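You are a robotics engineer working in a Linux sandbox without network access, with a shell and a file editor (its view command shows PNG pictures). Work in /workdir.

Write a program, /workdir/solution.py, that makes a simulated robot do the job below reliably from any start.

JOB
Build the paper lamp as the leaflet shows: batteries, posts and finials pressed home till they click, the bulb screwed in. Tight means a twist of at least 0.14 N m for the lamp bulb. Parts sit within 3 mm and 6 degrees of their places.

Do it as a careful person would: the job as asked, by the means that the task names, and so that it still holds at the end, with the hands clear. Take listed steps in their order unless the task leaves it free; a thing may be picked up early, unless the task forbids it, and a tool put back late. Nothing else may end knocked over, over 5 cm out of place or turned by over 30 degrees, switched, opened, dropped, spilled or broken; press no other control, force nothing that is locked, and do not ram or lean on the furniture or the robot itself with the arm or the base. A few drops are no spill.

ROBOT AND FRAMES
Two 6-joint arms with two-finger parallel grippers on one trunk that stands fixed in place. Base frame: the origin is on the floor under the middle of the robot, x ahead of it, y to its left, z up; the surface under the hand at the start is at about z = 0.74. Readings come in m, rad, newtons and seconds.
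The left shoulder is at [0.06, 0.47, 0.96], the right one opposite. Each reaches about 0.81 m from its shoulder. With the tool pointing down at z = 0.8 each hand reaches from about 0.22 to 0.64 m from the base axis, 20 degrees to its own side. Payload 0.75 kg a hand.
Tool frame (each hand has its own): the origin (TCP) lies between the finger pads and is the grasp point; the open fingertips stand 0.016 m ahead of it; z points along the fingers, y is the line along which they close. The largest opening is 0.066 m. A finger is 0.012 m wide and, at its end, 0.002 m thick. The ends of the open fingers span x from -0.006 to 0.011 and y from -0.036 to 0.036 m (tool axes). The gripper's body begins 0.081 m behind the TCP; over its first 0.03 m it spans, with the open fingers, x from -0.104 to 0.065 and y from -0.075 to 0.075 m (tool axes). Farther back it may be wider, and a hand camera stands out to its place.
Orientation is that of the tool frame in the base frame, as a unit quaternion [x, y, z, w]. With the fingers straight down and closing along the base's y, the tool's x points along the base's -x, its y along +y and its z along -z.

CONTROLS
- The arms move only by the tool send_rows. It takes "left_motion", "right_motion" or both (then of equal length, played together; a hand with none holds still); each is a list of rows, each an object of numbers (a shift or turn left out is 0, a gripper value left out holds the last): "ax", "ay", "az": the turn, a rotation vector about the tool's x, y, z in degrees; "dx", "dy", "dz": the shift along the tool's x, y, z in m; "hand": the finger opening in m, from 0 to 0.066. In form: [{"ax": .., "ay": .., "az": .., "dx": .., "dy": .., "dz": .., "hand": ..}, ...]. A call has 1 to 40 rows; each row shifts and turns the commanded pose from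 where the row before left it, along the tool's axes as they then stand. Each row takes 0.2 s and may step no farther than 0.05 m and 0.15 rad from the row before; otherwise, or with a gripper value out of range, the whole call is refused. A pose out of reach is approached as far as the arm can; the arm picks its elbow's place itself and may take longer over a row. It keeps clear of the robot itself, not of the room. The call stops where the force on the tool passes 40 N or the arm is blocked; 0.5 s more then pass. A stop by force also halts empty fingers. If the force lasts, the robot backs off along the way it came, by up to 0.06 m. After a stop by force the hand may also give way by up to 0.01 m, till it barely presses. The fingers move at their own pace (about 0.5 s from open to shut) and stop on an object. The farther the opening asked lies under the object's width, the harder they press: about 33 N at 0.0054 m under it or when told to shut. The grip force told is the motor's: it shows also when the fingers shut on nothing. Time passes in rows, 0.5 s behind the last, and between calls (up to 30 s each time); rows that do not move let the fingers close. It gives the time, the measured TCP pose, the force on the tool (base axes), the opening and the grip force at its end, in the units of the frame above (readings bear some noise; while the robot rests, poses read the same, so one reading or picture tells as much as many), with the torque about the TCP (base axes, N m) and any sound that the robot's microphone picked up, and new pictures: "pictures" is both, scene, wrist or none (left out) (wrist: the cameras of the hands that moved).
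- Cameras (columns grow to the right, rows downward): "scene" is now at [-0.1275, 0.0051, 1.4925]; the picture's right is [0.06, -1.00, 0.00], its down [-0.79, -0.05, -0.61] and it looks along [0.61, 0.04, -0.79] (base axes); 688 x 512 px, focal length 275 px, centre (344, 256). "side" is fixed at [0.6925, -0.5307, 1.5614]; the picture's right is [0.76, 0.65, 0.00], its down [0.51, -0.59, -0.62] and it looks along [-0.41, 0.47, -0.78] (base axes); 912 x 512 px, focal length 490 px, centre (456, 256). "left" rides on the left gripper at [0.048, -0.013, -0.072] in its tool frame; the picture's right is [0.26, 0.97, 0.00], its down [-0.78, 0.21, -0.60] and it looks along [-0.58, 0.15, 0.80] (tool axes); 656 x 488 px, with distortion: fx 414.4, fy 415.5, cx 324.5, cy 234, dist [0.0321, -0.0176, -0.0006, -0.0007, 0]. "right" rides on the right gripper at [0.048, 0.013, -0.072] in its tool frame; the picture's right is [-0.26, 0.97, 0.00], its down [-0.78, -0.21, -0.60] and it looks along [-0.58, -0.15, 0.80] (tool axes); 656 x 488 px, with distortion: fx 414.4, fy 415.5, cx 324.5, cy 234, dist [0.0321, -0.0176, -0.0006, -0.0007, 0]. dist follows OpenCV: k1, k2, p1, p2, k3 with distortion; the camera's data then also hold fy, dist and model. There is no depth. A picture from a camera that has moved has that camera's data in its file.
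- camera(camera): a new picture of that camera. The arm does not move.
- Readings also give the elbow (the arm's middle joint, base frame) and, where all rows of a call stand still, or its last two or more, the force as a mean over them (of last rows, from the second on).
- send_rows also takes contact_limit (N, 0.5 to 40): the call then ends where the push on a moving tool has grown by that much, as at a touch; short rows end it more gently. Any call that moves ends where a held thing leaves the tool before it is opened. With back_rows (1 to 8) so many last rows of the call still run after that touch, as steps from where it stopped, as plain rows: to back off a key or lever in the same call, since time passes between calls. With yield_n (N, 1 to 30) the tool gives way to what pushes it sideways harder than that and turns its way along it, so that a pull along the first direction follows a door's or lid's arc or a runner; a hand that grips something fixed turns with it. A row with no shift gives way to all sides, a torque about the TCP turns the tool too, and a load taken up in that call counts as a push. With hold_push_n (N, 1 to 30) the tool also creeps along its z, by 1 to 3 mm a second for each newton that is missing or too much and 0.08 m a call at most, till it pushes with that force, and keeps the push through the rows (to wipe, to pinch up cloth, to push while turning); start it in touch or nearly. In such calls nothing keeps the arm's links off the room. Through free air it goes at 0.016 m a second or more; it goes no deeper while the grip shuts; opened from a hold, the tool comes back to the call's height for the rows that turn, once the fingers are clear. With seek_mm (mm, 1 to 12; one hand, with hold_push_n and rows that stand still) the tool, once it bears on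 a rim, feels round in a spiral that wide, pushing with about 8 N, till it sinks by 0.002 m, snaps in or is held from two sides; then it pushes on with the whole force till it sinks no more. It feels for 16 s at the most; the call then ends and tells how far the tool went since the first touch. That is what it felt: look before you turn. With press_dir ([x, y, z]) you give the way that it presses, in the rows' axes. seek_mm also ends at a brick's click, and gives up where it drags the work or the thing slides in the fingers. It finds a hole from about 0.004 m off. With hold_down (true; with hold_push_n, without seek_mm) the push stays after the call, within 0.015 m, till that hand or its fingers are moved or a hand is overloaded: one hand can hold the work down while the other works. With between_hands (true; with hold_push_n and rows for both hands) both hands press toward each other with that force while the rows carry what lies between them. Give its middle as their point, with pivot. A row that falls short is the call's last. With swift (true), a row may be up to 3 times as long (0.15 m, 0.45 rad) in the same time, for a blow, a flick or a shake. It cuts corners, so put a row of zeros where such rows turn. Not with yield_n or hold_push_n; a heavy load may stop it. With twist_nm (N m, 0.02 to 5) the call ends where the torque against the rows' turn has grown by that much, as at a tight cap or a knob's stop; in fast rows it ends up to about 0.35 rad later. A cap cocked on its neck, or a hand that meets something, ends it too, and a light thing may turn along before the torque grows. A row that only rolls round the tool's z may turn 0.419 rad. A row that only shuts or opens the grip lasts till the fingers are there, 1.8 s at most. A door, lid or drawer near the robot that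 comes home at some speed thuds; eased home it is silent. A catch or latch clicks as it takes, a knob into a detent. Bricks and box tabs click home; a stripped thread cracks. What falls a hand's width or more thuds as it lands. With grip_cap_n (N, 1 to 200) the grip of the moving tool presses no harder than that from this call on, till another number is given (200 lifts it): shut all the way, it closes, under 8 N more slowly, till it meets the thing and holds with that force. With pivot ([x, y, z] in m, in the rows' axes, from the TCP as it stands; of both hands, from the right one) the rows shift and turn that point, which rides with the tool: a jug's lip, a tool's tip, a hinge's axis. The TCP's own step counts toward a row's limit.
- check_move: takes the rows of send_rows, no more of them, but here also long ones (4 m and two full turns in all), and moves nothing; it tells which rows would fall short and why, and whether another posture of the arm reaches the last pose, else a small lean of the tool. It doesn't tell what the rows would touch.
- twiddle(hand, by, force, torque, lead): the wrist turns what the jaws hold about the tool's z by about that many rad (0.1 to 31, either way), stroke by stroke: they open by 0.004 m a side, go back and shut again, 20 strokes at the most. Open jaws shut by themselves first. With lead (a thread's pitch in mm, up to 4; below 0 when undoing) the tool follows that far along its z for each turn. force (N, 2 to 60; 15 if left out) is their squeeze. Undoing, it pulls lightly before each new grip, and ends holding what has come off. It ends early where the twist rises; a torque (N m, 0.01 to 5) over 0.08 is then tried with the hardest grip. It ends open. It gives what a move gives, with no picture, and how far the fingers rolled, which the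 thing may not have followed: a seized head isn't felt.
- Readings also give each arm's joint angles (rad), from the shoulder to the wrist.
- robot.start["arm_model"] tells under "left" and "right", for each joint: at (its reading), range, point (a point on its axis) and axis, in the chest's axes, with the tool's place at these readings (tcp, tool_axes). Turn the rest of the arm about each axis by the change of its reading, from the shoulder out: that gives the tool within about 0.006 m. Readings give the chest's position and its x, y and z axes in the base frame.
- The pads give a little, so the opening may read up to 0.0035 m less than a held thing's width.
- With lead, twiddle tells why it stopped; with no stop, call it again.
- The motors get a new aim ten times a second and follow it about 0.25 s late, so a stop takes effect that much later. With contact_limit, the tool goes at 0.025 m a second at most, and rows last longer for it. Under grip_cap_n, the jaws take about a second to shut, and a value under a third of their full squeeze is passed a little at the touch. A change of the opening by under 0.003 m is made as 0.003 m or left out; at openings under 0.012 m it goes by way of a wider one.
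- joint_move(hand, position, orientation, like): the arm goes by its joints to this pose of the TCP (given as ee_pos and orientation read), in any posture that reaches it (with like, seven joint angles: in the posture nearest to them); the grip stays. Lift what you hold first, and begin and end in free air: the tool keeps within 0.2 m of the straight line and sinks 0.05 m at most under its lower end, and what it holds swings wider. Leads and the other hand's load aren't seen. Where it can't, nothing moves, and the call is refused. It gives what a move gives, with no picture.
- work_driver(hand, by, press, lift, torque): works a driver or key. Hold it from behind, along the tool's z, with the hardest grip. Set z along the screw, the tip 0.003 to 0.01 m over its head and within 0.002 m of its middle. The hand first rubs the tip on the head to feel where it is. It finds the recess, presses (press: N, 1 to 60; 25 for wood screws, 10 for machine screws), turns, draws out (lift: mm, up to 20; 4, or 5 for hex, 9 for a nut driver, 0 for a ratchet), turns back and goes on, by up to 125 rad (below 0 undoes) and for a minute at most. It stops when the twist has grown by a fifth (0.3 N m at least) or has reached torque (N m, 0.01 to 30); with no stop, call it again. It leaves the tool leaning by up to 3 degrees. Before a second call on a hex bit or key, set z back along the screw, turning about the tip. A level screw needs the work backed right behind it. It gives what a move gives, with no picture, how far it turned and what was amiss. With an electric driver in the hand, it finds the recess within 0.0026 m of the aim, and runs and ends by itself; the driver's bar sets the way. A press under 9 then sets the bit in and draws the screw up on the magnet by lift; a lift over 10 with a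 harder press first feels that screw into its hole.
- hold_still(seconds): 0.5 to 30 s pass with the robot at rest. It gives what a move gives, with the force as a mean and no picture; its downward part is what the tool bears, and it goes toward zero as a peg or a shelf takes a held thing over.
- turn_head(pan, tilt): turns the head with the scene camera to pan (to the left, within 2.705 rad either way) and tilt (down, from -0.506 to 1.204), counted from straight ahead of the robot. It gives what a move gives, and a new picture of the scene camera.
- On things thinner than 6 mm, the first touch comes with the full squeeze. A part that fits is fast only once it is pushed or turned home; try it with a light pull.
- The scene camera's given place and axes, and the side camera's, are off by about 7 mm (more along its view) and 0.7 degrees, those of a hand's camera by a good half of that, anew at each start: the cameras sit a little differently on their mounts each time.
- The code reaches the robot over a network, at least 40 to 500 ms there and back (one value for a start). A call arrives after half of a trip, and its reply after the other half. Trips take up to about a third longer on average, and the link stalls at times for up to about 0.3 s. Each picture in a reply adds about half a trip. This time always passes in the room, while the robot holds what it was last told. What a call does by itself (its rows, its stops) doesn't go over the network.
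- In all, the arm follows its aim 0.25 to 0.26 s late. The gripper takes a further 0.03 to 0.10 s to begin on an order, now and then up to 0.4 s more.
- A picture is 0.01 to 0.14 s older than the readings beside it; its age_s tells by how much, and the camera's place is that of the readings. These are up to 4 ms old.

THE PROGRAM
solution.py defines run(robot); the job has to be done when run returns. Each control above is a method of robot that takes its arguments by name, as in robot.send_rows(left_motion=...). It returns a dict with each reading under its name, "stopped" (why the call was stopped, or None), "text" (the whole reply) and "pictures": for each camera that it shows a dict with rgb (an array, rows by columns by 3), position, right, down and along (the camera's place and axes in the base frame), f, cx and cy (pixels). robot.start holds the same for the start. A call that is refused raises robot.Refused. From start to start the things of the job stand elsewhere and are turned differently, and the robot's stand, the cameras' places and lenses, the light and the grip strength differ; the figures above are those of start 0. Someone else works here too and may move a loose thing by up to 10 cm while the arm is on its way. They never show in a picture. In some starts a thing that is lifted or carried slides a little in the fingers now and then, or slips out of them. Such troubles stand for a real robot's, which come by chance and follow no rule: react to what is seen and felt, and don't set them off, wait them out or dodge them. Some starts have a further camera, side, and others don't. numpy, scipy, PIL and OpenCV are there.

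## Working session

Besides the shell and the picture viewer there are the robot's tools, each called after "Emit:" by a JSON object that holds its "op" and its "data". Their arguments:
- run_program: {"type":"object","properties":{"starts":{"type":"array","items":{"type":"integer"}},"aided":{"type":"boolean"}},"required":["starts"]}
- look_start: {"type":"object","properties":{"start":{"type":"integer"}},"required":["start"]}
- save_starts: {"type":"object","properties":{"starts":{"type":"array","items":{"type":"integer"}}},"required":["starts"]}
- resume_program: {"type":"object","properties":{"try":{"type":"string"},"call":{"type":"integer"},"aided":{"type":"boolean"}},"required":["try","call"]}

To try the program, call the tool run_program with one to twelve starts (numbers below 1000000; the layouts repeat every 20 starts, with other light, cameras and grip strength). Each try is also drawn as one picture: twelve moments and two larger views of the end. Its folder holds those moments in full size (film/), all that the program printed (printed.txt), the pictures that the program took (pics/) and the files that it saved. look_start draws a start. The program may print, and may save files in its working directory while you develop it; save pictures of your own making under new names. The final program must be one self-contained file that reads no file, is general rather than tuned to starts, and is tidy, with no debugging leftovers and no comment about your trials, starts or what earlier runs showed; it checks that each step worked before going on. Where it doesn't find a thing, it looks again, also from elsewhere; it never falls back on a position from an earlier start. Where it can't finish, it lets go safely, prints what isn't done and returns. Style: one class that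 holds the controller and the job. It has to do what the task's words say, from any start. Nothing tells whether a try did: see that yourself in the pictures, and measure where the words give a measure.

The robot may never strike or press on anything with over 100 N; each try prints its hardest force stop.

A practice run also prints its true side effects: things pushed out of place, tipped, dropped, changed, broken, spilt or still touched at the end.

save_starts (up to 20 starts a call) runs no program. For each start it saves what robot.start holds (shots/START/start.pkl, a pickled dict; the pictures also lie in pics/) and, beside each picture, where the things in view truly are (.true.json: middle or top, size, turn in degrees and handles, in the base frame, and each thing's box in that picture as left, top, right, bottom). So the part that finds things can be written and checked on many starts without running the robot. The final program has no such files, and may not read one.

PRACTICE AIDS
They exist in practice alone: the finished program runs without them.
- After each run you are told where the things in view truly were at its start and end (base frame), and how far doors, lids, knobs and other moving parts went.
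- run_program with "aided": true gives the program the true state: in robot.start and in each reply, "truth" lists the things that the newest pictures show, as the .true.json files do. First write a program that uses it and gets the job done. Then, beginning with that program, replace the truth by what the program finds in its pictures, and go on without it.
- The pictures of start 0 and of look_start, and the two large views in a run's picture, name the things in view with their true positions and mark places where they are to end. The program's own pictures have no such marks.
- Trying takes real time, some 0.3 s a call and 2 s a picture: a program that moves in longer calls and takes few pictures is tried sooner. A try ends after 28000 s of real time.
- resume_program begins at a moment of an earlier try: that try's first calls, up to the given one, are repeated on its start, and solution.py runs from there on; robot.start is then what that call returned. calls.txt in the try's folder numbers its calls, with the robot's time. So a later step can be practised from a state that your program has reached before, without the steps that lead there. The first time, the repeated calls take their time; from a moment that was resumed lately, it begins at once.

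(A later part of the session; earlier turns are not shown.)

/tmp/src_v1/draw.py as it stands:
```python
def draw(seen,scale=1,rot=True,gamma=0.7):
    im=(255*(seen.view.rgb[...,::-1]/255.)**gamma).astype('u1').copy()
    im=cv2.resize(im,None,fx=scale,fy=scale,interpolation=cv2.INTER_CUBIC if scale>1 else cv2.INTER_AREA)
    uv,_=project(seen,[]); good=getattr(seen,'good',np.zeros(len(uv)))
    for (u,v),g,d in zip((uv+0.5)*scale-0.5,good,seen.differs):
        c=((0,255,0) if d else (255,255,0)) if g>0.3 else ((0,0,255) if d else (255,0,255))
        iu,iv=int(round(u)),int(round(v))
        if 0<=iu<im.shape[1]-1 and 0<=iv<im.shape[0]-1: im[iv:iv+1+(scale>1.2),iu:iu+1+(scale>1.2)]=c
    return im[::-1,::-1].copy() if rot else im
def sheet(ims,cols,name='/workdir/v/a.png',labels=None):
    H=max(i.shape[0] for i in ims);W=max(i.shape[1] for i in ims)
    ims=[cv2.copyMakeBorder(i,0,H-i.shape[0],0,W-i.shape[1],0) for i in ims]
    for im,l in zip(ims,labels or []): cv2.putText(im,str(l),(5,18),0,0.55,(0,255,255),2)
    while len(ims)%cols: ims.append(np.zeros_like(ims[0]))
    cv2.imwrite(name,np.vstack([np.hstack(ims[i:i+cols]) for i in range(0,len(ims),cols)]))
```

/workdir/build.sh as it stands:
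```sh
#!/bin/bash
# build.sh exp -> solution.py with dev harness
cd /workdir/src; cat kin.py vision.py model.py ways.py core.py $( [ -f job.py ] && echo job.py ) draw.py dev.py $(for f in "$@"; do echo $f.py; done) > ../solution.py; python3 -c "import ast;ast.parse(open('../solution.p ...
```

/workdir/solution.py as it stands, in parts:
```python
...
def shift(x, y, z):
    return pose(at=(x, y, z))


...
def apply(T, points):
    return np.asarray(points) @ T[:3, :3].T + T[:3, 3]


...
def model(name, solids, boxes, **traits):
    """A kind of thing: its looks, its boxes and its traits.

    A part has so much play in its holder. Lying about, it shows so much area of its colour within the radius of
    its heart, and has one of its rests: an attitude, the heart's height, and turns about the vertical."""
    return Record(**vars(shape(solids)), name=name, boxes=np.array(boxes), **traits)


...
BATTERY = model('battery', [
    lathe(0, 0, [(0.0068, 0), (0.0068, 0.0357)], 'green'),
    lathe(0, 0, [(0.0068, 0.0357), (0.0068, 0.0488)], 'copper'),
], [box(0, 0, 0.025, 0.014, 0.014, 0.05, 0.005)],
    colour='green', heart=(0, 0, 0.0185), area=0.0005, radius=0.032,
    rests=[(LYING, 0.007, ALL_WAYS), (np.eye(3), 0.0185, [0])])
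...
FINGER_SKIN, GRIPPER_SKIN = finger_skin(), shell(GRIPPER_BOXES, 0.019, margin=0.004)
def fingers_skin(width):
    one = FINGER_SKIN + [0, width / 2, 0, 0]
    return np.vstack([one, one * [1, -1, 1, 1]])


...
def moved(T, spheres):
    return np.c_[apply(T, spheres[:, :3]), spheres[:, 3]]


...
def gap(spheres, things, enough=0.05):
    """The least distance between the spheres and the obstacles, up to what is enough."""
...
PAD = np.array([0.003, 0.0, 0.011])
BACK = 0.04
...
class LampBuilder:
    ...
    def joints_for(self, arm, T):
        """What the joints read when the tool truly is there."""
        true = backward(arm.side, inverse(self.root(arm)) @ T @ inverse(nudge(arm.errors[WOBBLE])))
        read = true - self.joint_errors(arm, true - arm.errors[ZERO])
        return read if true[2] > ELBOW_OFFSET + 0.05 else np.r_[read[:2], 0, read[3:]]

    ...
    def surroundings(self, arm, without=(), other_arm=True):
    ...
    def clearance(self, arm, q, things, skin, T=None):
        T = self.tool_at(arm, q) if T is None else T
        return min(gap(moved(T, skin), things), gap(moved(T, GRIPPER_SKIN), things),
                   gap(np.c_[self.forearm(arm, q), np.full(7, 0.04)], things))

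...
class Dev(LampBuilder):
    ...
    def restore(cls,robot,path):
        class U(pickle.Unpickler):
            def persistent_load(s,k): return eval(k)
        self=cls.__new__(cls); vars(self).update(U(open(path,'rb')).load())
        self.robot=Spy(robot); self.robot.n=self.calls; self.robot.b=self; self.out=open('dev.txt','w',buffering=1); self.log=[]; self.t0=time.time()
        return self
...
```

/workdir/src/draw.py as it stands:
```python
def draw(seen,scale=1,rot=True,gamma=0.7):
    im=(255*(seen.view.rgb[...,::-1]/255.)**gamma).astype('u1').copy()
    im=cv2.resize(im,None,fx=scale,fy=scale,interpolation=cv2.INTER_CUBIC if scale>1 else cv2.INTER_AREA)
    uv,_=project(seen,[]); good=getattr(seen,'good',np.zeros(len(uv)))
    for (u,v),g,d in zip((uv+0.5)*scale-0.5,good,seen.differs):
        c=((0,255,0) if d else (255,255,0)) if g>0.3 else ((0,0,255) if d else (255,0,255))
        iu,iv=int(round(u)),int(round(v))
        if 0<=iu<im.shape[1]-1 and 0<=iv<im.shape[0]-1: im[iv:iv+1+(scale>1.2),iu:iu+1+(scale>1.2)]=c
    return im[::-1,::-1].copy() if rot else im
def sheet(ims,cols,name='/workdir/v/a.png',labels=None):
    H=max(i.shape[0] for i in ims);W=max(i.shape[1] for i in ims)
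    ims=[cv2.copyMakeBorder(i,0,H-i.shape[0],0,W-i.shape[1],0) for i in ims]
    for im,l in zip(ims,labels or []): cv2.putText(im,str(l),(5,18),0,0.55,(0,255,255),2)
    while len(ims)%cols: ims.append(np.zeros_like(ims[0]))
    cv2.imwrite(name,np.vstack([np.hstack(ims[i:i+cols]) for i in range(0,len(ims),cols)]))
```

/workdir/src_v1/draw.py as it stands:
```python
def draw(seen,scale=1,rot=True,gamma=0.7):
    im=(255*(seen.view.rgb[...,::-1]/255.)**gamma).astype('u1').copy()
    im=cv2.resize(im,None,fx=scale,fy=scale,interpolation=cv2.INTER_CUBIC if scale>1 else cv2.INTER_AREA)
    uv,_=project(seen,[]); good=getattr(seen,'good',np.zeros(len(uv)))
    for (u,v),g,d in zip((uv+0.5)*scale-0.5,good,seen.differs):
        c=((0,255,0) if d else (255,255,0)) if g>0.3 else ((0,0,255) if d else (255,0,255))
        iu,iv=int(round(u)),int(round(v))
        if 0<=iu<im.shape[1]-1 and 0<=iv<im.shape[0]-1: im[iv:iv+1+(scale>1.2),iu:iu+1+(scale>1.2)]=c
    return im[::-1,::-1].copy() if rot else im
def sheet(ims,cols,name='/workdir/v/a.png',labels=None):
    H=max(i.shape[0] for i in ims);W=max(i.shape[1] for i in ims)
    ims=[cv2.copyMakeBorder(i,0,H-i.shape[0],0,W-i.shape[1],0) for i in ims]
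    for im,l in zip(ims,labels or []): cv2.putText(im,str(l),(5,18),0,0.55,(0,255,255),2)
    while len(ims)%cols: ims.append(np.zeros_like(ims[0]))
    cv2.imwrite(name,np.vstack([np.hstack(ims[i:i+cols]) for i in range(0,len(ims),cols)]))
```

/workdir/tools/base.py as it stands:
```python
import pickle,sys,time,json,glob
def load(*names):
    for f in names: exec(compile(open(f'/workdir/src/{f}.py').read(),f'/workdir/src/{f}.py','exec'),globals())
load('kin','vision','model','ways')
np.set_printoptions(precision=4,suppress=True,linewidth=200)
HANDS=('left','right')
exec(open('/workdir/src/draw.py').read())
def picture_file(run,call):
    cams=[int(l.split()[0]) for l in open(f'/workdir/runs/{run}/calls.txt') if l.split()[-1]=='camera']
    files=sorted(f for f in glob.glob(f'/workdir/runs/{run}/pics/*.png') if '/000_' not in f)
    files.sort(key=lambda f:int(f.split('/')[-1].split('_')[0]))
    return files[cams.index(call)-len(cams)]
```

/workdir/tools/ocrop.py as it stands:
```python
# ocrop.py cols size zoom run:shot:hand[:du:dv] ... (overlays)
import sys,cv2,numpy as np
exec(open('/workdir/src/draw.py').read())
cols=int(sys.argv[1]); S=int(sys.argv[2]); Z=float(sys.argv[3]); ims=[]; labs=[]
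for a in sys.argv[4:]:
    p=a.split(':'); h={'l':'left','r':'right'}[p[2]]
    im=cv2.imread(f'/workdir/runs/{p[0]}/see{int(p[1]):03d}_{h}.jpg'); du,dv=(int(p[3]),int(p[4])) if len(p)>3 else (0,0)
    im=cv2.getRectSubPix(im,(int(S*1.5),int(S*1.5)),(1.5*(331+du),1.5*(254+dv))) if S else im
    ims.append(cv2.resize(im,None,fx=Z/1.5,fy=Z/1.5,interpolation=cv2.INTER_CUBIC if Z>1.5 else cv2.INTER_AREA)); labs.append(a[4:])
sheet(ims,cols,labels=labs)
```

```bash
cd /workdir && for s in 105 108 109; do echo == $s; grep -v 'stops so far' runs/015_start$s/dev.txt | grep -B16 -A12 -m1 'AGAIN panel' | grep -v -E 'CHECK|rival' | uniq | cut -c1-200; done
```

```text
== 105
[462 747] see 119 l [0.0, -0.1, -0.1, 0.1, -0.0, 0.1] r [0.1, -0.1, 0.0, -0.3, 0.2, -0.3] 0.75/649 panel 0.67/134 [-1.4, 0.1, -0.1, 0.6, 10.8, 0.0]
[462 747] misfit panel [ 1.2 -1.8 15.6] [-0. -8. -4.]
[463 749] pressed 4 [5.5, 4.1, 9.8] [-0.54, 0.25, 0.06] False
[466 750] see 120 l [-0.0, 0.0, -0.1, -0.3, -0.1, -0.1] r [0.0, -0.0, -0.0, 0.3, 0.3, 0.0] 0.75/640 panel 0.69/134 [-0.4, 0.0, -0.0, 0.2, 3.3, 0.2]
[466 750] misfit panel [ 0.1 -1.4 15.4] [-2. -0. -4.]
[467 752] pressed 8 [7.5, 6.9, 16.7] [-0.42, 0.37, 0.58] False
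[470 754] see 121 l [-0.1, -0.0, 0.0, -0.2, -0.1, 0.0] r [0.0, 0.0, 0.1, 0.0, 0.2, 0.0] 0.74/637 panel 0.70/133 [2.1, 0.1, 0.1, 0.9, -15.4, -0.4]
[470 754] misfit panel [-0.3 -2.6 14.5] [-17.   2.  -1.]
[475 757] see 122 l [-0.1, 0.0, 0.0, -0.2, -0.1, 0.0] r [-0.1, -0.0, -0.1, -0.0, 0.3, -0.2] 0.68/770 panel 0.39/200 [0.8, 0.4, -0.3, -0.7, 0.4, 6.1]
[475 757] misfit panel [-0.4 -1.7 14.7] [-24.   4.   8.]
[475 757] AGAIN panel 1
[478 765] see 123 r [0.2, 0.0, 0.2, 0.4, 0.2, 0.1] 0.61/222 panel 0.38/36 [-0.0, 0.0, 0.1, 0.6, 0.2, 0.2]
[480 766] see 124 r [-0.1, -0.2, -0.1, 0.2, 0.4, 0.1] 0.61/216 panel 0.29/40 [-0.0, 0.0, -0.0, -0.2, 0.0, 0.5]
[482 769] at part right [-0.1748 -0.5581 -0.4061]
[483 770] closed 0.0018
[483 770] SETBACK the jaws missed the panel
[489 785] see 125 r [-0.7, -0.4, 0.2, 2.3, -0.8, -0.4] 0.80/799 panel 0.83/118 [-0.0, -0.1, -4.0, -0.6, 1.4, -1.7]
[489 785] misfit panel [-0.  -0.2 -1. ] [-1.  1. -1.]
[489 785] DONE panel
[489 785] TAKE panel [-0.1599 -0.2106 -0.0004] right z [-0.1987  0.     -0.9801] at [ 0.028 -0.     0.127] pass_over 0.6706
[492 799] see 126 r [-0.2, -1.0, -0.6, -1.1, 0.8, -1.6] 0.70/449 panel 0.23/69 [-0.0, -0.0, 0.0, -1.5, -0.0, -0.0]
== 108
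[599 1191] see 151 l [0.0, -0.0, -0.1, 0.0, -0.0, -0.0] r [0.1, 0.0, -0.0, -0.1, -0.8, 0.2] 0.77/781 panel 0.68/155 [-1.5, -0.0, -0.3, -0.1, 11.8, 0.2]
[599 1191] misfit panel [ 1.  -1.   6.8] [-0. -0. -0.]
[600 1195] pressed 4 [6.5, 4.2, 9.1] [-0.05, 0.06, -0.15] False
[603 1196] see 152 l [0.0, 0.0, 0.0, -0.0, -0.1, -0.1] r [0.0, -0.1, 0.1, -0.3, -0.3, 0.2] 0.76/800 panel 0.70/155 [-0.1, 0.0, 0.1, 0.1, 1.0, 0.0]
[603 1196] misfit panel [-0.1 -1.3  6.7] [-5.  7.  1.]
[604 1199] pressed 8 [-0.7, 2.3, 15.7] [0.19, 0.25, -0.05] False
[607 1200] see 153 l [0.0, 0.1, -0.0, 0.0, -0.1, -0.1] r [0.2, -0.1, 0.1, -0.3, -0.2, 0.3] 0.77/795 panel 0.70/154 [1.5, 0.1, 0.2, 0.7, -11.3, 0.2]
[607 1200] misfit panel [-0.7 -2.3  6.3] [-16.  11.   3.]
[612 1206] see 154 l [-0.1, 0.1, 0.0, 0.2, 0.0, -0.1] r [0.1, -0.0, -0.3, -0.3, -0.4, -0.1] 0.79/847 panel 0.66/239 [1.3, 2.5, -1.1, -41.5, -12.1, -5.7]
[612 1206] misfit panel [-1.5  1.2  4.3] [-56.   4.  -2.]
[612 1206] AGAIN panel 1
[615 1224] see 155 l [-0.4, -0.1, -0.0, -0.9, -0.7, -0.2] 0.77/574 panel 0.01/63 [0.0, -0.1, -0.0, -1.8, -0.2, 0.4]
[615 1224] SETBACK the panel is not where it was
[617 1231] see 156 l [-0.5, 0.4, -0.0, -0.6, -1.3, 0.3] 0.86/904 panel 0.75/98 [-0.7, -0.4, -3.1, -3.3, -9.6, 5.8]
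[617 1231] misfit panel [-0.7 -0.4 -0.1] [ -3. -10.   6.]
[617 1231] DONE panel
[617 1231] TAKE panel [-0.1598 -0.2106 -0.    ] right z [-0.1987  0.     -0.9801] at [ 0.028 -0.     0.127] pass_over 0.6772
[620 1242] see 157 r [0.3, 0.1, -0.1, 0.1, -0.0, 1.5] 0.58/423 panel 0.07/73 [0.0, 0.0, 0.0, -0.0, -0.0, 0.0]
[620 1242] SETBACK the panel is not where it was
[622 1248] see 158 r [0.2, 0.2, 0.1, 1.5, 1.2, 0.8] 0.57/735 panel 0.56/155 [0.4, 0.2, -0.3, 1.3, 9.1, 5.6]
== 109
[503 933] misfit panel [-0.  -0.8 20.4] [ 0.  1. -4.]
[506 936] see 127 l [-0.0, -0.1, -0.1, 0.1, -0.2, 0.1] r [0.2, 0.0, -0.1, -0.4, 0.1, -0.0] 0.80/485 panel 0.75/139 [-2.2, -0.1, -0.1, -0.3, 16.1, 0.7]
[506 936] misfit panel [ 1.2 -1.5 16. ] [-2. -6. -2.]
[507 939] pressed 4 [6.2, 3.3, 9.6] [-0.46, 0.19, 0.19] False
[510 940] see 128 l [0.0, -0.0, 0.0, 0.1, 0.1, -0.1] r [-0.1, -0.0, 0.0, 0.2, 0.1, 0.1] 0.80/487 panel 0.74/137 [-0.0, -0.1, 0.1, -0.2, 1.0, 0.9]
[510 940] misfit panel [ 0.5 -1.2 16.2] [-4. -4. -1.]
[511 943] pressed 8 [11.0, 8.1, 19.4] [-0.61, 0.27, 0.35] False
[514 944] see 129 l [0.0, -0.1, 0.1, 0.1, 0.1, -0.0] r [-0.1, -0.0, 0.0, 0.0, 0.1, 0.1] 0.77/491 panel 0.72/135 [1.6, 0.1, 0.1, 0.9, -11.8, 0.2]
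[514 944] misfit panel [-0.8 -1.7 15.1] [-12.   3.   1.]
[519 949] see 130 l [-0.0, -0.1, 0.2, 0.1, -0.1, 0.0] r [-0.2, 0.1, -0.0, -0.1, 0.4, 0.5] 0.67/640 panel 0.40/215 [1.1, -0.2, 1.0, -0.2, -0.6, 11.7]
[519 949] misfit panel [-0.1 -0.8 16.2] [-13.   4.  14.]
[519 949] AGAIN panel 1
[522 966] see 131 l [-0.0, 0.0, 0.1, -1.2, -0.5, -0.6] 0.54/313 panel 0.14/27 [-0.0, -0.1, -0.0, 0.3, 0.1, 0.7]
[522 966] SETBACK the panel is not where it was
[525 977] see 132 l [-0.0, -0.0, 0.3, -0.0, 0.5, 1.3] 0.86/633 panel 0.74/124 [-0.1, -0.3, -3.1, -4.7, -1.9, -7.5]
[525 977] misfit panel [-0.2 -0.3 -0.1] [-5. -2. -8.]
[525 977] DONE panel
[525 977] TAKE panel [-0.1598 -0.2103 -0.0002] right z [-0.1987  0.     -0.9801] at [ 0.028 -0.     0.127] pass_over 0.6753
[528 992] see 133 r [-0.4, 0.3, 0.1, 0.2, -0.9, 0.3] 0.42/313 panel 0.07/50 [-0.0, 0.0, -0.0, 0.3, -0.0, -0.0]
[528 992] SETBACK the panel is not where it was
[530 998] see 134 r [-0.1, -0.1, -0.1, 0.2, 0.3, 0.1] 0.60/1241 panel 0.81/206 [-0.1, 0.6, 0.5, -26.2, -0.6, -0.3]
```

```bash
cd /workdir && cat tools/dry.py; cat tools/dryall.sh
```

```text
# kinematic dry run from the true places: dry.py START [NCHARS]
import pickle,sys,os,json,glob
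K=int(sys.argv[1]); d='/tmp/dry/start'+sys.argv[1]; os.makedirs(d,exist_ok=True); os.chdir(d)
exec(compile(open('/workdir/solution.py').read(),'/workdir/solution.py','exec'))
class Fake:
    class Refused(Exception): pass
    def __init__(s,k):
        s.start=pickle.load(open(f'/workdir/shots/{k}/start.pkl','rb')); s.r={k:v for k,v in s.start.items() if k not in('pictures','arm_model')}; s.r['text']=''
        s.sh={h:shift(*np.add(s.start['chest position'],s.start['arm_model'][h]['point'][1])) for h in SIDE}; s.T={h:forward(SIDE[h],np.delete(s.start[h+'_joint angles'],2)) for h in SIDE}
    def joint_move(s,hand,like,**k):
        s.T[hand]=forward(SIDE[hand],np.delete(like,2)); return s.send_rows()
    def camera(s,camera): return {'pictures':{camera:s.start['pictures'][camera]}}
    def send_rows(s,left_motion=None,right_motion=None,**k):
        for h,rows in(('left',left_motion),('right',right_motion)):
            for r in rows or []:
                d=np.array([r.get(k,0) for k in('dx','dy','dz','ax','ay','az')],float); d[3:]=np.radians(d[3:]); s.T[h]=s.T[h]@nudge(d); s.r['clock']+=0.2
                if 'hand' in r: s.r[h+'_grip_width']=r['hand'] or s.kind.width
            s.r[h+'_ee_pos']=(s.sh[h]@s.T[h])[:3,3]; s.r[h+'_joint angles']=np.insert(backward(SIDE[h],s.T[h]),2,0)
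        s.r['clock']+=0.7
        return dict(s.r)
SAG*=0; FRICTION*=0; STIFFNESS*=1e6
def look(s,*a,**k): s.robot.r.r['clock']+=0.3*len(a); s.pics=getattr(s,'pics',0)+len(a); return Record(good=True,sights=[Record(view=None)])
Dev.look=look; Dev.borne_out=lambda *a:True; Dev.reconsider=lambda *a:False; Dev.checkpoint=lambda *a:None
Dev.see_held=lambda s,arm,*a,alone=False: look(s,*[0]*(2-alone))
op=Dev.press
def press(s,arm,f): op(s,arm,f); s.clicked=f>9
Dev.press=press
og=Dev.shut
def shut(s,arm,kind): s.robot.r.kind=kind; return og(s,arm,kind)
Dev.shut=shut
ost=Dev.stroke
def stroke(s,arm,bulb):
    q=arm.tool.T.copy(); ost(s,arm,bulb); a=abs(logm(arm.tool.T[:3,:3]@q[:3,:3].T)[2]); bulb.T[2,3]-=a*0.00048
    if bulb.T[2,3]<0.03: bulb.T[2,3]=0.03; return 0.5
    return 0.1
Dev.stroke=stroke
def survey(s):
    if 'STATE' in os.environ:
        o=Dev.restore(s.robot.r,'/workdir/runs/'+os.environ['STATE']); keep={k:getattr(s,k) for k in('robot','out','berth')}; vars(s).update(vars(o)); vars(s).update(keep)
        for arm in s.arms: arm.learnt*=0; arm.anchored=True; arm.aim=arm.joints; s.robot.r.T[arm.name]=forward(arm.side,arm.joints); s.robot.r.r[arm.name+'_grip_width']=arm.width
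        return
    th={}
    for f in glob.glob(f'/workdir/shots/{K}/pics/*.true.json'):
        for t in json.load(open(f))['things']: th[t['name'],tuple(t['centre'])]=t
    fr=[t for t in th.values() if t['name']=='top frame'][0]['centre']; s.stand=shift(-fr[0],0.22-fr[1],-TABLE_HEIGHT)
    for kind,T in LAYOUT: s.add_part(kind,T.copy(),variances(kind.play))
    s.base=s.parts[0]
    for t in th.values():
        kind={'lamp roof':ROOF,'lamp bulb':BULB,'lamp battery':BATTERY,'brass finial':FINIAL}.get(t['name'])
        if kind:
            yaw=np.radians(t['yaw']); rng=np.random.default_rng(K+len(s.parts)+int(os.environ.get('SEED',0))*100)
            for i in range(50):
                R=rz(yaw if t['tilt']<5 else yaw+rng.choice([-1,1])*np.pi/2 if kind is BATTERY else rng.uniform(0,7))@ry(np.radians(t['tilt']))
                T=pose(R,apply(s.stand,t['centre']))@shift(0,0,-t['size'][2]/2)
                if gap(moved(T,shell(kind.boxes,0.01)),s.surroundings(s.left,s.fixtures[:1],other_arm=False))>0: break
            s.add_part(kind,T,np.eye(6)*1e-6,loose=True)
    if s.wanted(): s.add_part(FINIAL,pose(rz(K)@LYING,(0.07,-0.43,0.005)) if K in(3,7,9,14) else shift(0.07,-0.33,0),np.eye(6)*1e-6,loose=True)
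    for arm in s.arms: arm.tool.T=s.tool_at(arm,arm.joints)
    for arm in s.arms: s.park(arm)
Dev.survey=survey
on=Dev.note
Dev.note=lambda s,*a: on(s,*a) if 'V' in os.environ or a[0] not in('misfit','closed','at part','pressed','lift','stroke') else None
osv=Dev.save
Dev.save=lambda s:(s.note('pics',s.pics),osv(s))
DRY=True
run(Fake(K))
print(open('dev.txt').read()[-int(sys.argv[2]):])
#!/bin/bash
# dryall.sh "starts"
cd /workdir
echo $1 | tr ' ' '\n' | xargs -P2 -I{} sh -c "python3 tools/dry.py {} 1 >/dev/null 2>&1"
for k in $1; do f=/tmp/dry/start$k/dev.txt; echo "$k: $(grep -c DONE $f) done $(grep -c TAKE $f) takes $(grep -c 'STEP lay' $f) lay $(grep -c 'STEP pass' $f) pass $(grep -c 'no observer' $f) noobs $(grep -c ROOM $f) room | $(grep -E '^[A-Za-z]*Error' $f) $(grep SETBACK $f | cut -d' ' -f4- | uniq -c | tr -s ' \n' ' ') | $(grep pics $f) $(tail -1 $f | cut -d' ' -f3-4)"; done
```

```bash
cd /workdir && ./build.sh full && cat > tools/load.py <<'E'
# exec this, then b=state('015_start101/state_82.pkl')
import os,sys
os.makedirs('/tmp/st',exist_ok=True); os.chdir('/tmp/st')
exec(compile(open('/workdir/solution.py').read(),'/workdir/solution.py','exec'))
def state(p): return Dev.restore(Record(Refused=ValueError),'/workdir/runs/'+p)
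E
cat > /tmp/q.py <<'E'
exec(open('/workdir/tools/load.py').read())
b=state('015_start101/state_82.pkl')
for p in b.parts:
    if p.loose: print(p.model.name,apply(p.T,p.model.heart),p.T[:3,2])
part=[p for p in b.parts if p.model is BATTERY and not p.done][0]
things=b.surroundings(b.left,[part],other_arm=False); T=part.T; kind=BATTERY
out=[]
for arm in b.arms:
  for bonus,grip in kind.grips:
    for G in kind.ways@grip:
        if abs(T[2]@G[:,1])<kind.askew and T[2]@G[:,2]<0.2:
            W=T@G; stops=[b.joints_for(arm,X) for X in (W,W@shift(0,0,-BACK),shift(0,0,kind.lift)@W)]
            fingers=moved(shift(*(0.0045*W[2,:3])),fingers_skin(kind.opening))
            out.append((min(b.clearance(arm,q,things,fingers) for q in stops),min(map(slack,stops)),arm.name,W[:3,2],W[2,0],apply(G,PAD)[2],stops[0],gap(moved(W,fingers),things),gap(moved(W,GRIPPER_SKIN),things)))
print(len(out))
for o in sorted([o for o in out if o[1]>-0.1],key=lambda o:-o[0])[:8]: print(*map(fmt,o))
print()
for o in sorted([o for o in out if o[0]>0.0],key=lambda o:-o[1])[:8]: print(*map(fmt,o))
E
python3 /tmp/q.py
```

```text
roof [ 0.0424 -0.2187  0.012 ] [-0.0022  0.0009  1.    ]
battery [-0.2142 -0.0924  0.0067] [0.9928 0.1193 0.0028]
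finial [ 0.0875 -0.3179  0.0107] [-0.0026  0.0004  1.    ]
finial [-0.0609 -0.2787  0.0105] [-0.0004 -0.0019  1.    ]
bulb [-0.1201  0.0011  0.0192] [-0.162  -0.9372  0.3089]
finial [-0.169  -0.1111  0.0101] [ 0.0014 -0.0041  1.    ]
finial [-0.1489 -0.3908  0.0103] [-0.0032 -0.0003  1.    ]
468
-2.981e-05 0.3396 right [-0.4201 -0.2849 -0.8616] -0.4353 0.04613 [ 0.8875  0.8504  1.3381  0.1221  1.4402 -2.3666] 0.0001663 0.001121
-0.0001007 0.3314 right [-0.4201 -0.2849 -0.8616] 0.4353 0.04613 [0.8771 0.8586 1.3281 0.1209 1.4406 0.7663] -9.976e-05 0.001162
-0.000826 0.3913 right [-0.3282 -0.2846 -0.9007] 0.3471 0.04118 [0.913  0.7987 1.425  0.0664 1.33   0.8019] 0.001728 -0.0007392
-0.0008981 0.3984 right [-0.3282 -0.2846 -0.9007] -0.3471 0.04118 [ 0.924   0.7916  1.4343  0.0673  1.3297 -2.3301] 0.001381 -0.0008246
-0.0009985 0.4339 right [-0.2329 -0.2815 -0.9309] 0.2555 0.04567 [0.9388 0.7561 1.4773 0.0012 1.2512 0.8406] 0.002034 -0.0009968
-0.001033 0.3413 right [-0.4201 -0.2849 -0.8616] 0.4353 0.04023 [0.8843 0.8487 1.3559 0.1247 1.422  0.7697] 0.00146 0.0001184
-0.001074 0.3493 right [-0.4201 -0.2849 -0.8616] -0.4353 0.04023 [ 0.8949  0.8407  1.3655  0.126   1.4218 -2.3631] 0.001025 7.732e-05
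-0.001127 0.4399 right [-0.2329 -0.2815 -0.9309] -0.2555 0.04567 [ 0.9502  0.7501  1.4865  0.0017  1.2507 -2.2905] 0.00179 -0.001126

0.0005883 -0.4 left [-0.6895 -0.0846 -0.7193] 0.6947 0.04035 [0.9936 1.4517 0.     0.7014 1.8216 1.1242] -0.005095 -0.02529
0.007038 -0.4 left [-0.7117  0.0998 -0.6953] 0.6714 0.04035 [1.0166 1.4548 0.     0.6497 1.9837 1.3048] -0.007915 -0.02172
0.004061 -0.4 left [-0.6895 -0.0846 -0.7193] -0.6947 0.04035 [ 0.999   1.4462  0.      0.7039  1.8217 -2.0094] -0.003648 -0.00362
0.01054 -0.4 left [-0.7117  0.0998 -0.6953] -0.6714 0.04035 [ 1.0224  1.4496  0.      0.6535  1.9837 -1.8284] -0.007921 -0.007298
0.01313 -0.4 left [-0.6147 -0.0758 -0.7851] 0.6194 0.04031 [1.0137 1.4323 0.     0.6141 1.7867 1.1306] -0.002954 -0.01035
0.01969 -0.4 left [-0.639   0.1255 -0.7589] 0.5986 0.04031 [1.038  1.4367 0.     0.5567 1.9649 1.2932] -0.007852 -0.009688
0.001363 -0.4 left [-0.5906 -0.277  -0.7579] 0.5978 0.04031 [0.9866 1.4442 0.     0.7034 1.6119 0.9506] -0.0004687 -0.01508
0.01664 -0.4 left [-0.6147 -0.0758 -0.7851] -0.6194 0.04031 [ 1.0197  1.4273  0.      0.6163  1.7867 -2.0029] -0.002059 -0.004947
```

```bash
cd /workdir && for s in 100 105 107 108 109; do grep -v 'stops so far' runs/015_start$s/dev.txt | grep -v -E 'CHECK|misfit|rival' | grep -B1 -E 'SETBACK' | grep -v '^--' | paste - - | grep -v 'panel is not' | sed -E "s/^/$s /; s/\[[-0-9., ]*\] ([01]\.)/\1/g" | cut -c1-190; done
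```

```text
100 [438 684] see 114 l [-0.1, -0.3, -0.0, 0.4, -0.4, -0.1] r 0.73/957 post 0.80/63 [-0.1, 0.1, -0.0, 1.0, -3.2, 0.4]	[438 684] SETBACK the post does not go in
100 [472 752] see 123 r 0.76/356 post 0.88/2 [0.1, -0.2, -0.0, 0.4, -0.0, -1.6]	[472 752] SETBACK the post is not where it was
100 [478 787] see 125 r 0.77/419 post 1.00/4 [-0.0, 0.2, -0.1, 3.8, 2.2, 1.4]	[478 787] SETBACK the post is not where it was
100 [934 1499] see 254 r 0.37/178 finial 0.58/57 [0.0, 0.0, 0.0, 0.0, 0.0, 0.0]	[934 1499] SETBACK the finial is not where it was
100 [945 1528] see 259 r 0.39/178 finial 0.65/57 [0.0, 0.0, 0.0, 0.0, 0.0, 0.0]	[945 1528] SETBACK the finial is not where it was
100 [951 1553] see 261 r 0.35/183 finial 0.91/53 [0.0, 0.0, 0.0, 0.0, 0.0, 0.0]	[951 1553] SETBACK the finial is not where it was
100 [990 1623] DONE finial	[990 1623] SETBACK no finial is within reach
100 [990 1623] SETBACK no finial is within reach	[990 1623] SETBACK no finial is within reach
100 [990 1623] SETBACK no finial is within reach	[994 1639] guesses finial [-0.0788 -0.1546  0.0002] True [-0.  0.  1.] 815 0.97 [-0.  0. -1.] 646 0.74 [ 0.2 -1.  -0. ] 548 0.49
100 [994 1639] SETBACK the finial lies another way round than it seemed	[1033 1706] see 283 r 0.43/230 roof 0.32/165 [0.5, 11.0, 0.2, 23.6, -13.5, 13.0]
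100 [1033 1706] SETBACK the roof is not where it was	[1098 1811] see 302 l 0.72/327 roof 0.14/48 [0.0, 0.2, -0.1, -0.5, -1.0, -0.8]
100 [1098 1811] SETBACK the roof is not where it was	
105 [483 770] closed 0.0018	[483 770] SETBACK the jaws missed the panel
107 [230 376] see 56 l 0.63/326 base 0.82/150 [-0.4, 0.5, 0.0, -0.0, -0.0, -0.9] bulb 0.22/89 [0.0, -0.0, -0.9, -0.1, -0.5, 0.0]	[230 376] SETBACK the bulb is not in its socket
107 [902 1324] see 246 l [0.0, 0.1, -0.1, -0.4, -0.1, -0.0] r 0.71/1237 finial 0.47/87 [0.0, -0.0, -0.0, -0.2, 2.3, -0.1]	[902 1324] SETBACK the finial does not go in
107 [952 1372] see 262 l [-0.0, 0.0, -0.0, 0.0, 0.0, 0.1] r 0.72/1051 finial 0.51/89 [0.0, -0.0, -0.0, -0.0, 3.3, -0.1]	[952 1372] SETBACK the finial does not go in
107 [964 1402] guesses finial [-0.0673 -0.2268  0.01  ] True [ 0.4 -0.9 -0. ] 705 0.97 [-0.4  0.9 -0. ] 647 0.96 [0. 0. 1.] 425 0.47	[964 1402] SETBACK the finial lies another way round than
107 [1005 1479] see 276 r 0.71/171 finial 0.25/49 [0.1, -0.1, 1.4, 1.0, 2.2, 0.0]	[1005 1479] SETBACK the finial is not where it was
107 [1011 1494] guesses finial [-0.1353 -0.1182  0.0007] True [-0.  0.  1.] 612 0.82 [-0.  0. -1.] 492 0.81 [-0.2 -1.   0. ] 373 0.34	[1011 1494] SETBACK the finial lies another way round th
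108 [332 694] closed 0.0385	[332 694] SETBACK there is no room to turn the bulb
109 [153 264] DONE battery	[153 264] SETBACK no bulb is within reach
109 [240 434] see 66 l 0.60/269 base 0.83/160 [-0.0, 0.2, 0.0, -0.0, -0.0, -0.3] bulb 0.25/94 [0.0, 0.0, -0.8, 0.5, -0.7, 0.0]	[240 434] SETBACK the bulb is not in its socket
109 [911 1638] see 240 r 0.00/48 finial 0.00/48 [0.0, 0.0, 0.0, 0.0, 0.0, 0.0]	[911 1638] SETBACK the finial is not where it was
```

```bash
cd /workdir && python3 tools/ocrop.py 3 0 0.8 015_start100:254:r 015_start100:283:r 015_start100:302:l 015_start107:56:l 015_start107:276:r 015_start109:240:r
```

```text
(no output)
```

View /workdir/v/a.png

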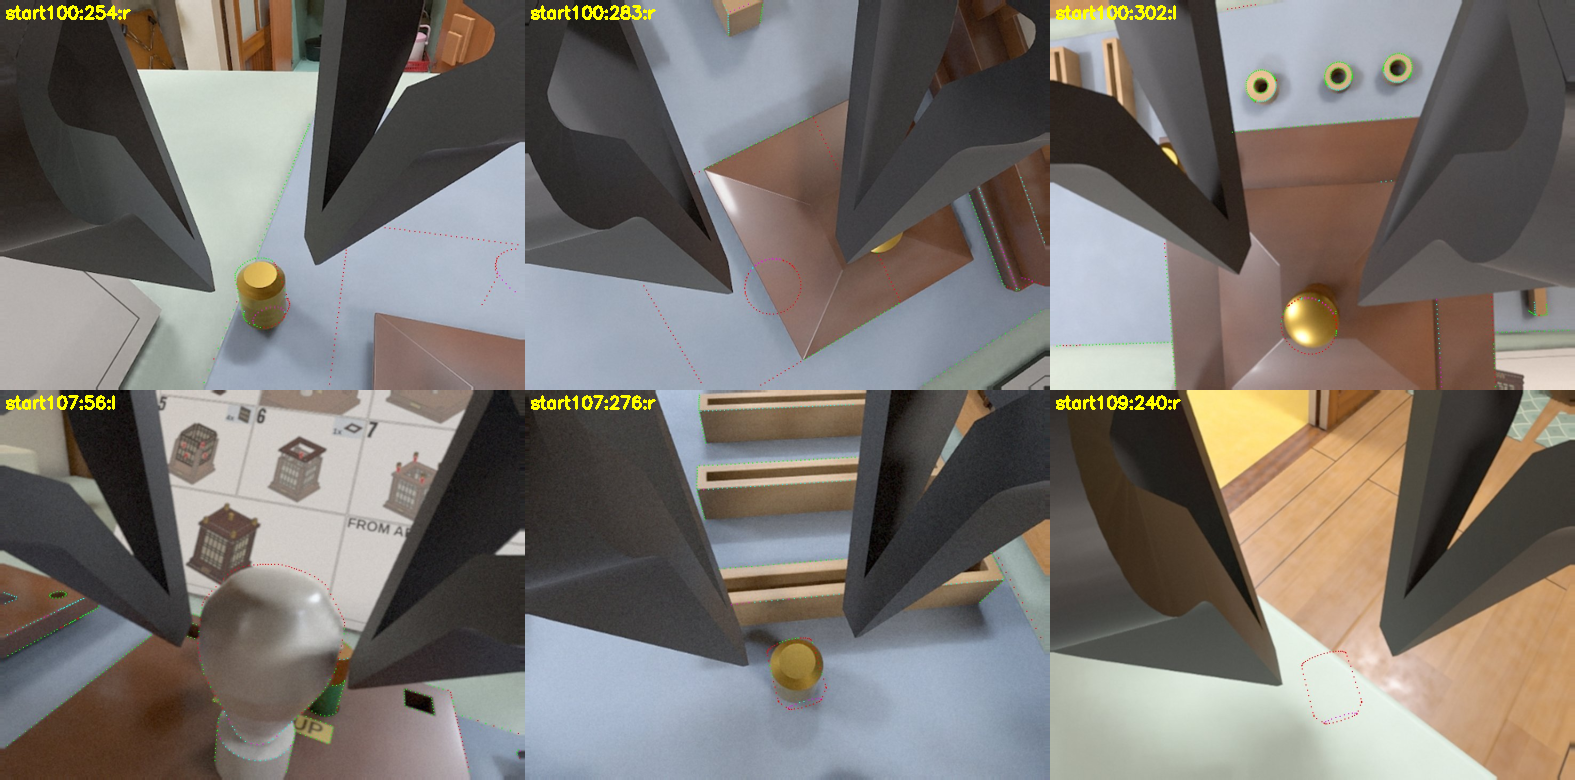

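```bash
cd /workdir && grep -v 'stops so far' runs/015_start100/dev.txt | awk -F'[][ ]' '$2>=385 && $2<=470' | grep -E 'misfit|RETRY|pressed|TAKE|STEP|SETB|JUMP|DONE|AGAIN|REPLY|observer' | uniq | cut -c1-130; echo;  grep -v 'stops so far' runs/015_start107/dev.txt | awk -F'[][ ]' '$2>=850 && $2<=962' | grep -E 'misfit|RETRY|pressed|TAKE|STEP|SETB|JUMP|DONE|AGAIN|REPLY|observer' | uniq | cut -c1-130
```

```text
[387 644] misfit post [-1.7 -0.7 17.1] [-13.   1.   9.]
[387 644] RETRY
[393 647] misfit post [ 0.2  1.2 21.6] [-3.  0.  1.]
[396 650] misfit post [-0.8 -0.9 17. ] [-5.  5. 10.]
[397 653] pressed 5 [12.7, -13.8, 10.4] [-0.09, 0.28, -0.34] False
[400 654] misfit post [-0.9 -1.4 17.3] [-16.  -1.   6.]
[400 654] RETRY
[406 658] misfit post [-0.1  0.6 22.9] [-4.  0.  1.]
[409 661] misfit post [-0.8 -1.1 17.5] [-1. 15.  4.]
[410 663] pressed 5 [12.2, -11.8, 9.8] [-0.11, -0.01, -0.06] False
[413 664] misfit post [-1.3 -0.9 17.9] [-12.  17.   1.]
[413 664] RETRY
[419 668] misfit post [-2.1  2.9 20.9] [-3.  1.  2.]
[422 671] misfit post [-1.4  2.4 17.7] [3. 1. 7.]
[423 674] pressed 5 [12.3, -12.0, 10.4] [-0.18, 0.25, -0.33] False
[426 675] misfit post [-1.5  2.6 17.5] [-9. 11.  4.]
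[426 675] RETRY
[432 678] JUMP
[432 678] misfit post [-0.1  2.3 26.1] [ -3.  -2. -15.]
[435 682] misfit post [-4.  -2.6 22.2] [-5. 17.  7.]
[435 682] RETRY
[438 684] SETBACK the post does not go in
[438 684] misfit post [-3.2 -0.8 28.7] [-6. 14.  6.]
[438 684] STEP put_in left -2.307
[445 708] JUMP
[448 710] misfit post [ 2.6  1.7 23.8] [ 3. -3.  6.]
[451 714] misfit post [ 0.7  2.8 18.1] [ 1.  1. -3.]
[452 717] pressed 5 [-3.4, 15.1, 6.3] [-0.12, -0.3, -0.25] False
[455 718] misfit post [-0.4  0.9  7.6] [-3. 52. 11.]
[458 720] misfit post [-1.   2.2  2.5] [ 0.  7. -0.]
[459 722] REPLY send_rows heard: snap
[459 722] pressed 12 [6.6, -7.7, 20.7] [0.12, -0.56, -0.23] True
[462 723] misfit post [-1.   2.5  1.3] [11.  7.  7.]
[463 725] REPLY send_rows heard: pop
[467 728] misfit post [-0.2  0.9  6.4] [ 0.  2. 11.]
[467 728] AGAIN post 1

[851 1265] STEP put_in right 2.004
[860 1287] misfit finial [-1.6  0.4 16.9] [ 1.  1. 11.]
[863 1290] misfit finial [ 0.8  1.8 16.7] [ -0. -13.  24.]
[863 1290] RETRY
[869 1294] misfit finial [-1.5  0.2 17.9] [ 1.  4. 28.]
[872 1298] misfit finial [ 1.1  0.8 16.7] [  3. -18.  35.]
[872 1298] RETRY
[878 1302] misfit finial [-1.1  1.2 18.3] [ 2.  3. 42.]
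[881 1306] misfit finial [ 2.   2.2 16.8] [  5. -16.  49.]
[881 1306] RETRY
[887 1310] misfit finial [-1.6  0.1 18.7] [-1.  2. 56.]
[890 1313] misfit finial [ 1.5 -0.3 16.7] [  5. -17.  62.]
[890 1313] RETRY
[896 1318] misfit finial [-0.8 -0.2 19.3] [-0.  3. 67.]
[899 1321] misfit finial [ 2.8  1.4 16.7] [  6. -21.  73.]
[899 1321] RETRY
[902 1324] SETBACK the finial does not go in
[902 1324] misfit finial [ 2.5  1.  24.7] [ 10. -20.  75.]
[902 1324] STEP put_in right -1.953
[910 1337] misfit finial [-0.9  1.2 18.9] [-1. -3. 13.]
[913 1340] misfit finial [ 0.6  1.3 16.5] [  4. -19.  18.]
[913 1340] RETRY
[919 1344] misfit finial [-0.4  0.9 19.2] [ 5. -2. 20.]
[922 1348] misfit finial [ 1.7  1.2 16.5] [  8. -18.  20.]
[922 1348] RETRY
[928 1352] misfit finial [ 0.6  1.  21.5] [ 6. -4. 26.]
[931 1356] misfit finial [ 0.1  3.4 16.3] [  3. -22.  35.]
[931 1356] RETRY
[937 1359] misfit finial [-0.4  0.9 20.6] [ 3. -2. 36.]
[940 1363] misfit finial [ 1.9  2.2 16.5] [  4. -18.  46.]
[940 1363] RETRY
[946 1367] misfit finial [-0.4 -0.3 19.8] [ 1. -3. 46.]
[949 1371] misfit finial [ 1.8  1.4 16.5] [  3. -22.  45.]
[949 1371] RETRY
[952 1372] SETBACK the finial does not go in
[952 1372] misfit finial [ 1.3  1.9 22.3] [  9. -17.  48.]
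[952 1372] STEP lay_down right -0.8101
[961 1396] TAKE finial [-0.0604 -0.2437  0.0098] right z [ 0.8415  0.     -0.5403] at [0.0008 0.     0.011 ] put_in 4.308
```

```bash
cd /workdir && grep -v 'stops so far' runs/015_start100/dev.txt | awk -F'[][ ]' '$2>=1045' | grep -E 'misfit|RETRY|pressed|TAKE|STEP|SETB|JUMP|DONE|AGAIN|REPLY|observer| see ' | uniq | sed -E 's/ [lr] \[[-0-9., ]*\]//g' | cut -c1-130
```

```text
[1046 1738] see 289 0.82/207 roof 0.95/151 [0.1, -0.1, 0.0, -1.8, -1.0, -0.2]
[1053 1746] see 290 0.85/168 roof 0.82/109 [-0.2, -0.6, -0.3, -0.7, 0.7, 0.1]
[1053 1746] STEP put_in right 2.118
[1059 1766] see 291 0.63/765 roof 0.64/160 [0.0, 0.1, -0.3, 1.6, -0.4, -0.2]
[1062 1768] see 292 0.62/672 roof 0.66/118 [0.0, 0.0, -0.0, -0.2, -0.4, -0.2]
[1062 1768] misfit roof [ 0.8  1.9 13.7] [ 2.  5. -0.]
[1065 1772] see 293 0.52/599 roof 0.74/92 [0.0, -0.5, 0.2, -9.3, -1.1, 0.3]
[1065 1772] misfit roof [1.9 2.7 6.6] [6. 0. 3.]
[1066 1775] pressed 5 [-4.0, -3.8, 10.0] [-0.07, 0.33, 0.29] False
[1069 1776] see 294 0.50/599 roof 0.60/74 [-0.0, 0.7, -0.4, 11.5, -0.2, 0.0]
[1069 1776] misfit roof [0.9 2.3 3.7] [1. 4. 0.]
[1070 1778] pressed 9 [-11.5, -9.1, 13.0] [0.41, 0.01, -0.14] False
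[1073 1779] see 295 0.51/614 roof 0.52/80 [-0.0, 0.4, 0.1, 10.2, -0.1, -0.4]
[1073 1779] misfit roof [1.1 2.5 5.2] [-8. -0.  5.]
[1073 1779] RETRY
[1076 1781] see 296 0.53/734 roof 0.61/139 [-0.0, -1.0, 0.3, -23.1, 0.6, -1.4]
[1079 1784] see 297 0.51/672 roof 0.52/115 [-0.1, 0.0, -0.0, 0.3, 1.3, -1.6]
[1079 1784] misfit roof [ 0.3  2.9 10.5] [ 1.  7. -3.]
[1082 1788] see 298 0.55/587 roof 0.73/72 [-0.0, -0.0, 0.0, 1.6, -0.1, -0.1]
[1082 1788] misfit roof [0.9 2.3 1.5] [7. 4. 9.]
[1083 1790] pressed 4 [-8.7, -6.3, 6.2] [-0.01, 0.12, 0.11] False
[1086 1791] see 299 0.54/584 roof 0.69/72 [-0.0, 0.3, -0.0, 7.0, 0.1, -0.2]
[1086 1791] misfit roof [0.7 2.1 1.9] [ 7.  5. 11.]
[1087 1794] pressed 8 [4.8, 1.9, 20.2] [0.03, 0.43, 0.18] False
[1090 1795] see 300 0.56/590 roof 0.71/75 [-0.0, 0.4, 0.0, 10.0, 0.1, -0.2]
[1090 1795] misfit roof [0.7 2.4 1.6] [ 7.  4. 16.]
[1095 1799] see 301 0.58/734 roof 0.58/114 [0.3, -2.4, -2.1, 21.5, 3.3, -6.1]
[1095 1799] misfit roof [1.2 1.7 6.2] [35.  0. 11.]
[1095 1799] TAKE roof [-0.0015  0.0044  0.1746] left z [ 0.6223 -0.1667 -0.7648] at [-0.0003  0.0001  0.0329] put_in 4.487
[1098 1811] see 302 0.72/327 roof 0.14/48 [0.0, 0.2, -0.1, -0.5, -1.0, -0.8]
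[1098 1811] SETBACK the roof is not where it was
[1101 1822] see 303 0.82/676 roof 0.75/35 [0.1, 0.4, 0.4, -4.5, 3.2, -4.1]
[1101 1822] misfit roof [0.2 0.3 3.4] [-4.  3. -3.]
[1101 1822] AGAIN roof 1
[1104 1830] see 304 0.75/329 roof 0.64/56 [-0.1, 0.1, -0.2, 0.9, -1.4, -0.4]
[1106 1832] see 305 0.76/293 roof 0.69/53 [0.0, 0.1, -0.1, 0.1, -0.0, 0.1]
[1114 1844] see 306 0.71/487 roof 0.60/73 [1.5, 0.4, -0.8, 3.2, -4.0, 1.2]
[1114 1844] misfit roof [-0.  -1.   1.8] [ -1.  -2. -12.]
[1115 1847] pressed 4 [-2.9, 11.2, 4.6] [-0.26, -0.39, -0.37] False
[1118 1848] see 307 0.75/490 roof 0.60/73 [0.1, 0.1, 0.0, 1.9, -1.9, 0.7]
[1118 1848] misfit roof [-0.4 -0.7  1.7] [-0. -2. -6.]
[1119 1850] pressed 8 [1.3, 4.1, 15.4] [-0.04, -0.45, -0.14] False
[1122 1851] see 308 0.75/493 roof 0.65/73 [0.3, 0.1, 0.2, 1.8, -6.9, 0.2]
[1122 1851] misfit roof [-1.4 -0.5  1.7] [-3. -1. -4.]
[1127 1856] see 309 0.80/721 roof 0.60/90 [0.1, -1.5, -1.2, 11.8, 4.0, 1.9]
[1127 1856] misfit roof [-1.3 -1.   1.8] [ 5. -0. -4.]
[1127 1856] DONE roof
```

```bash
cd /workdir && grep -v 'stops so far' runs/015_start107/dev.txt | awk -F'[][ ]' '$2>=838 && $2<=866' | grep -v -E 'CHECK|rival' | uniq | sed -E 's/ [lr] \[[-0-9., ]*\]//g' | cut -c1-170; cat tools/partcrop.py
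```

```text
[840 1246] see 227 0.66/727 finial 0.56/94 [1.0, 0.4, 0.4, -2.8, 7.5, 0.2]
[840 1246] misfit finial [1.5 0.6 3.7] [ -0. -73.  27.]
[840 1246] DONE finial
[840 1246] TAKE finial [-0.1206 -0.4343  0.0039] right z [ 0.7833  0.     -0.6216] at [0.0008 0.     0.0109] put_in 2.983
[843 1258] see 228 0.90/97 finial 0.98/53 [1.9, 0.2, 0.4, 14.2, -19.4, -6.3]
[843 1258] guesses finial [-0.1205 -0.4296  0.004 ] True [0. 1. 0.] 384 0.65 [ 0. -1. -0.] 373 0.59 [0. 0. 1.] 303 0.48
[845 1259] see 229 0.93/92 finial 0.95/56 [0.5, -0.1, -0.7, -0.1, 9.2, -0.4]
[847 1262] at part right [0.6385 0.8505 0.3313]
[848 1263] closed 0.0168
[849 1264] lift 0.015 [ 0.7036  1.852  16.1661] [7.9, 6.7, -9.9]
[850 1265] lift 0.03 [ 1.3491  1.5842 31.3744] [8.5, 6.0, -9.4]
[851 1265] see 230 0.87/78 finial 0.84/58 [0.5, 0.0, 0.9, 1.1, 5.5, 0.1]
[851 1265] STEP put_in right 2.004
[857 1284] see 231 0.74/1277 finial 0.52/87 [0.1, 0.0, 0.0, 1.0, -2.4, 0.1]
[860 1287] see 232 0.72/1208 finial 0.47/86 [0.0, -0.0, -0.0, 0.2, -2.2, -0.0]
[860 1287] misfit finial [-1.6  0.4 16.9] [ 1.  1. 11.]
[863 1290] see 233 0.73/1193 finial 0.44/87 [-0.2, 0.0, 0.1, -0.4, 9.0, -0.0]
[863 1290] misfit finial [ 0.8  1.8 16.7] [ -0. -13.  24.]
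[863 1290] RETRY
[866 1292] see 234 0.75/1240 finial 0.48/88 [-0.0, -0.0, 0.1, -0.2, 7.1, 0.0]
# partcrop.py run x y z size shots... : raw crops round a kit point
exec(open('/workdir/tools/base.py').read())
run=sys.argv[1]; P=np.array(list(map(float,sys.argv[2:5]))); S=int(sys.argv[5]); ims=[];labs=[]
L=[e for e in pickle.load(open(f'/workdir/runs/{run}/log.pkl','rb')) if 'shot' in e]
for e in L:
    if sys.argv[6:] and str(e['shot']) not in sys.argv[6:]: continue
    for v in e['views']:
        p=apply(inverse(v['C']),P)
        if p[2]<0.03: continue
        uv=p[:2]/p[2]*415+[324.5,234]
        if not(0<uv[0]<656 and 0<uv[1]<488): continue
        im=cv2.imread(picture_file(run,v['call'])); r=int(S*1e-3*415/p[2])
        ims.append(cv2.resize(cv2.getRectSubPix(im,(r,r),tuple(map(float,uv))),(300,300),interpolation=cv2.INTER_CUBIC)); labs.append(f"{e['shot']}{v['h'][0]} {p[2]:.2f}")
sheet(ims[:16],4,labels=labs)
```

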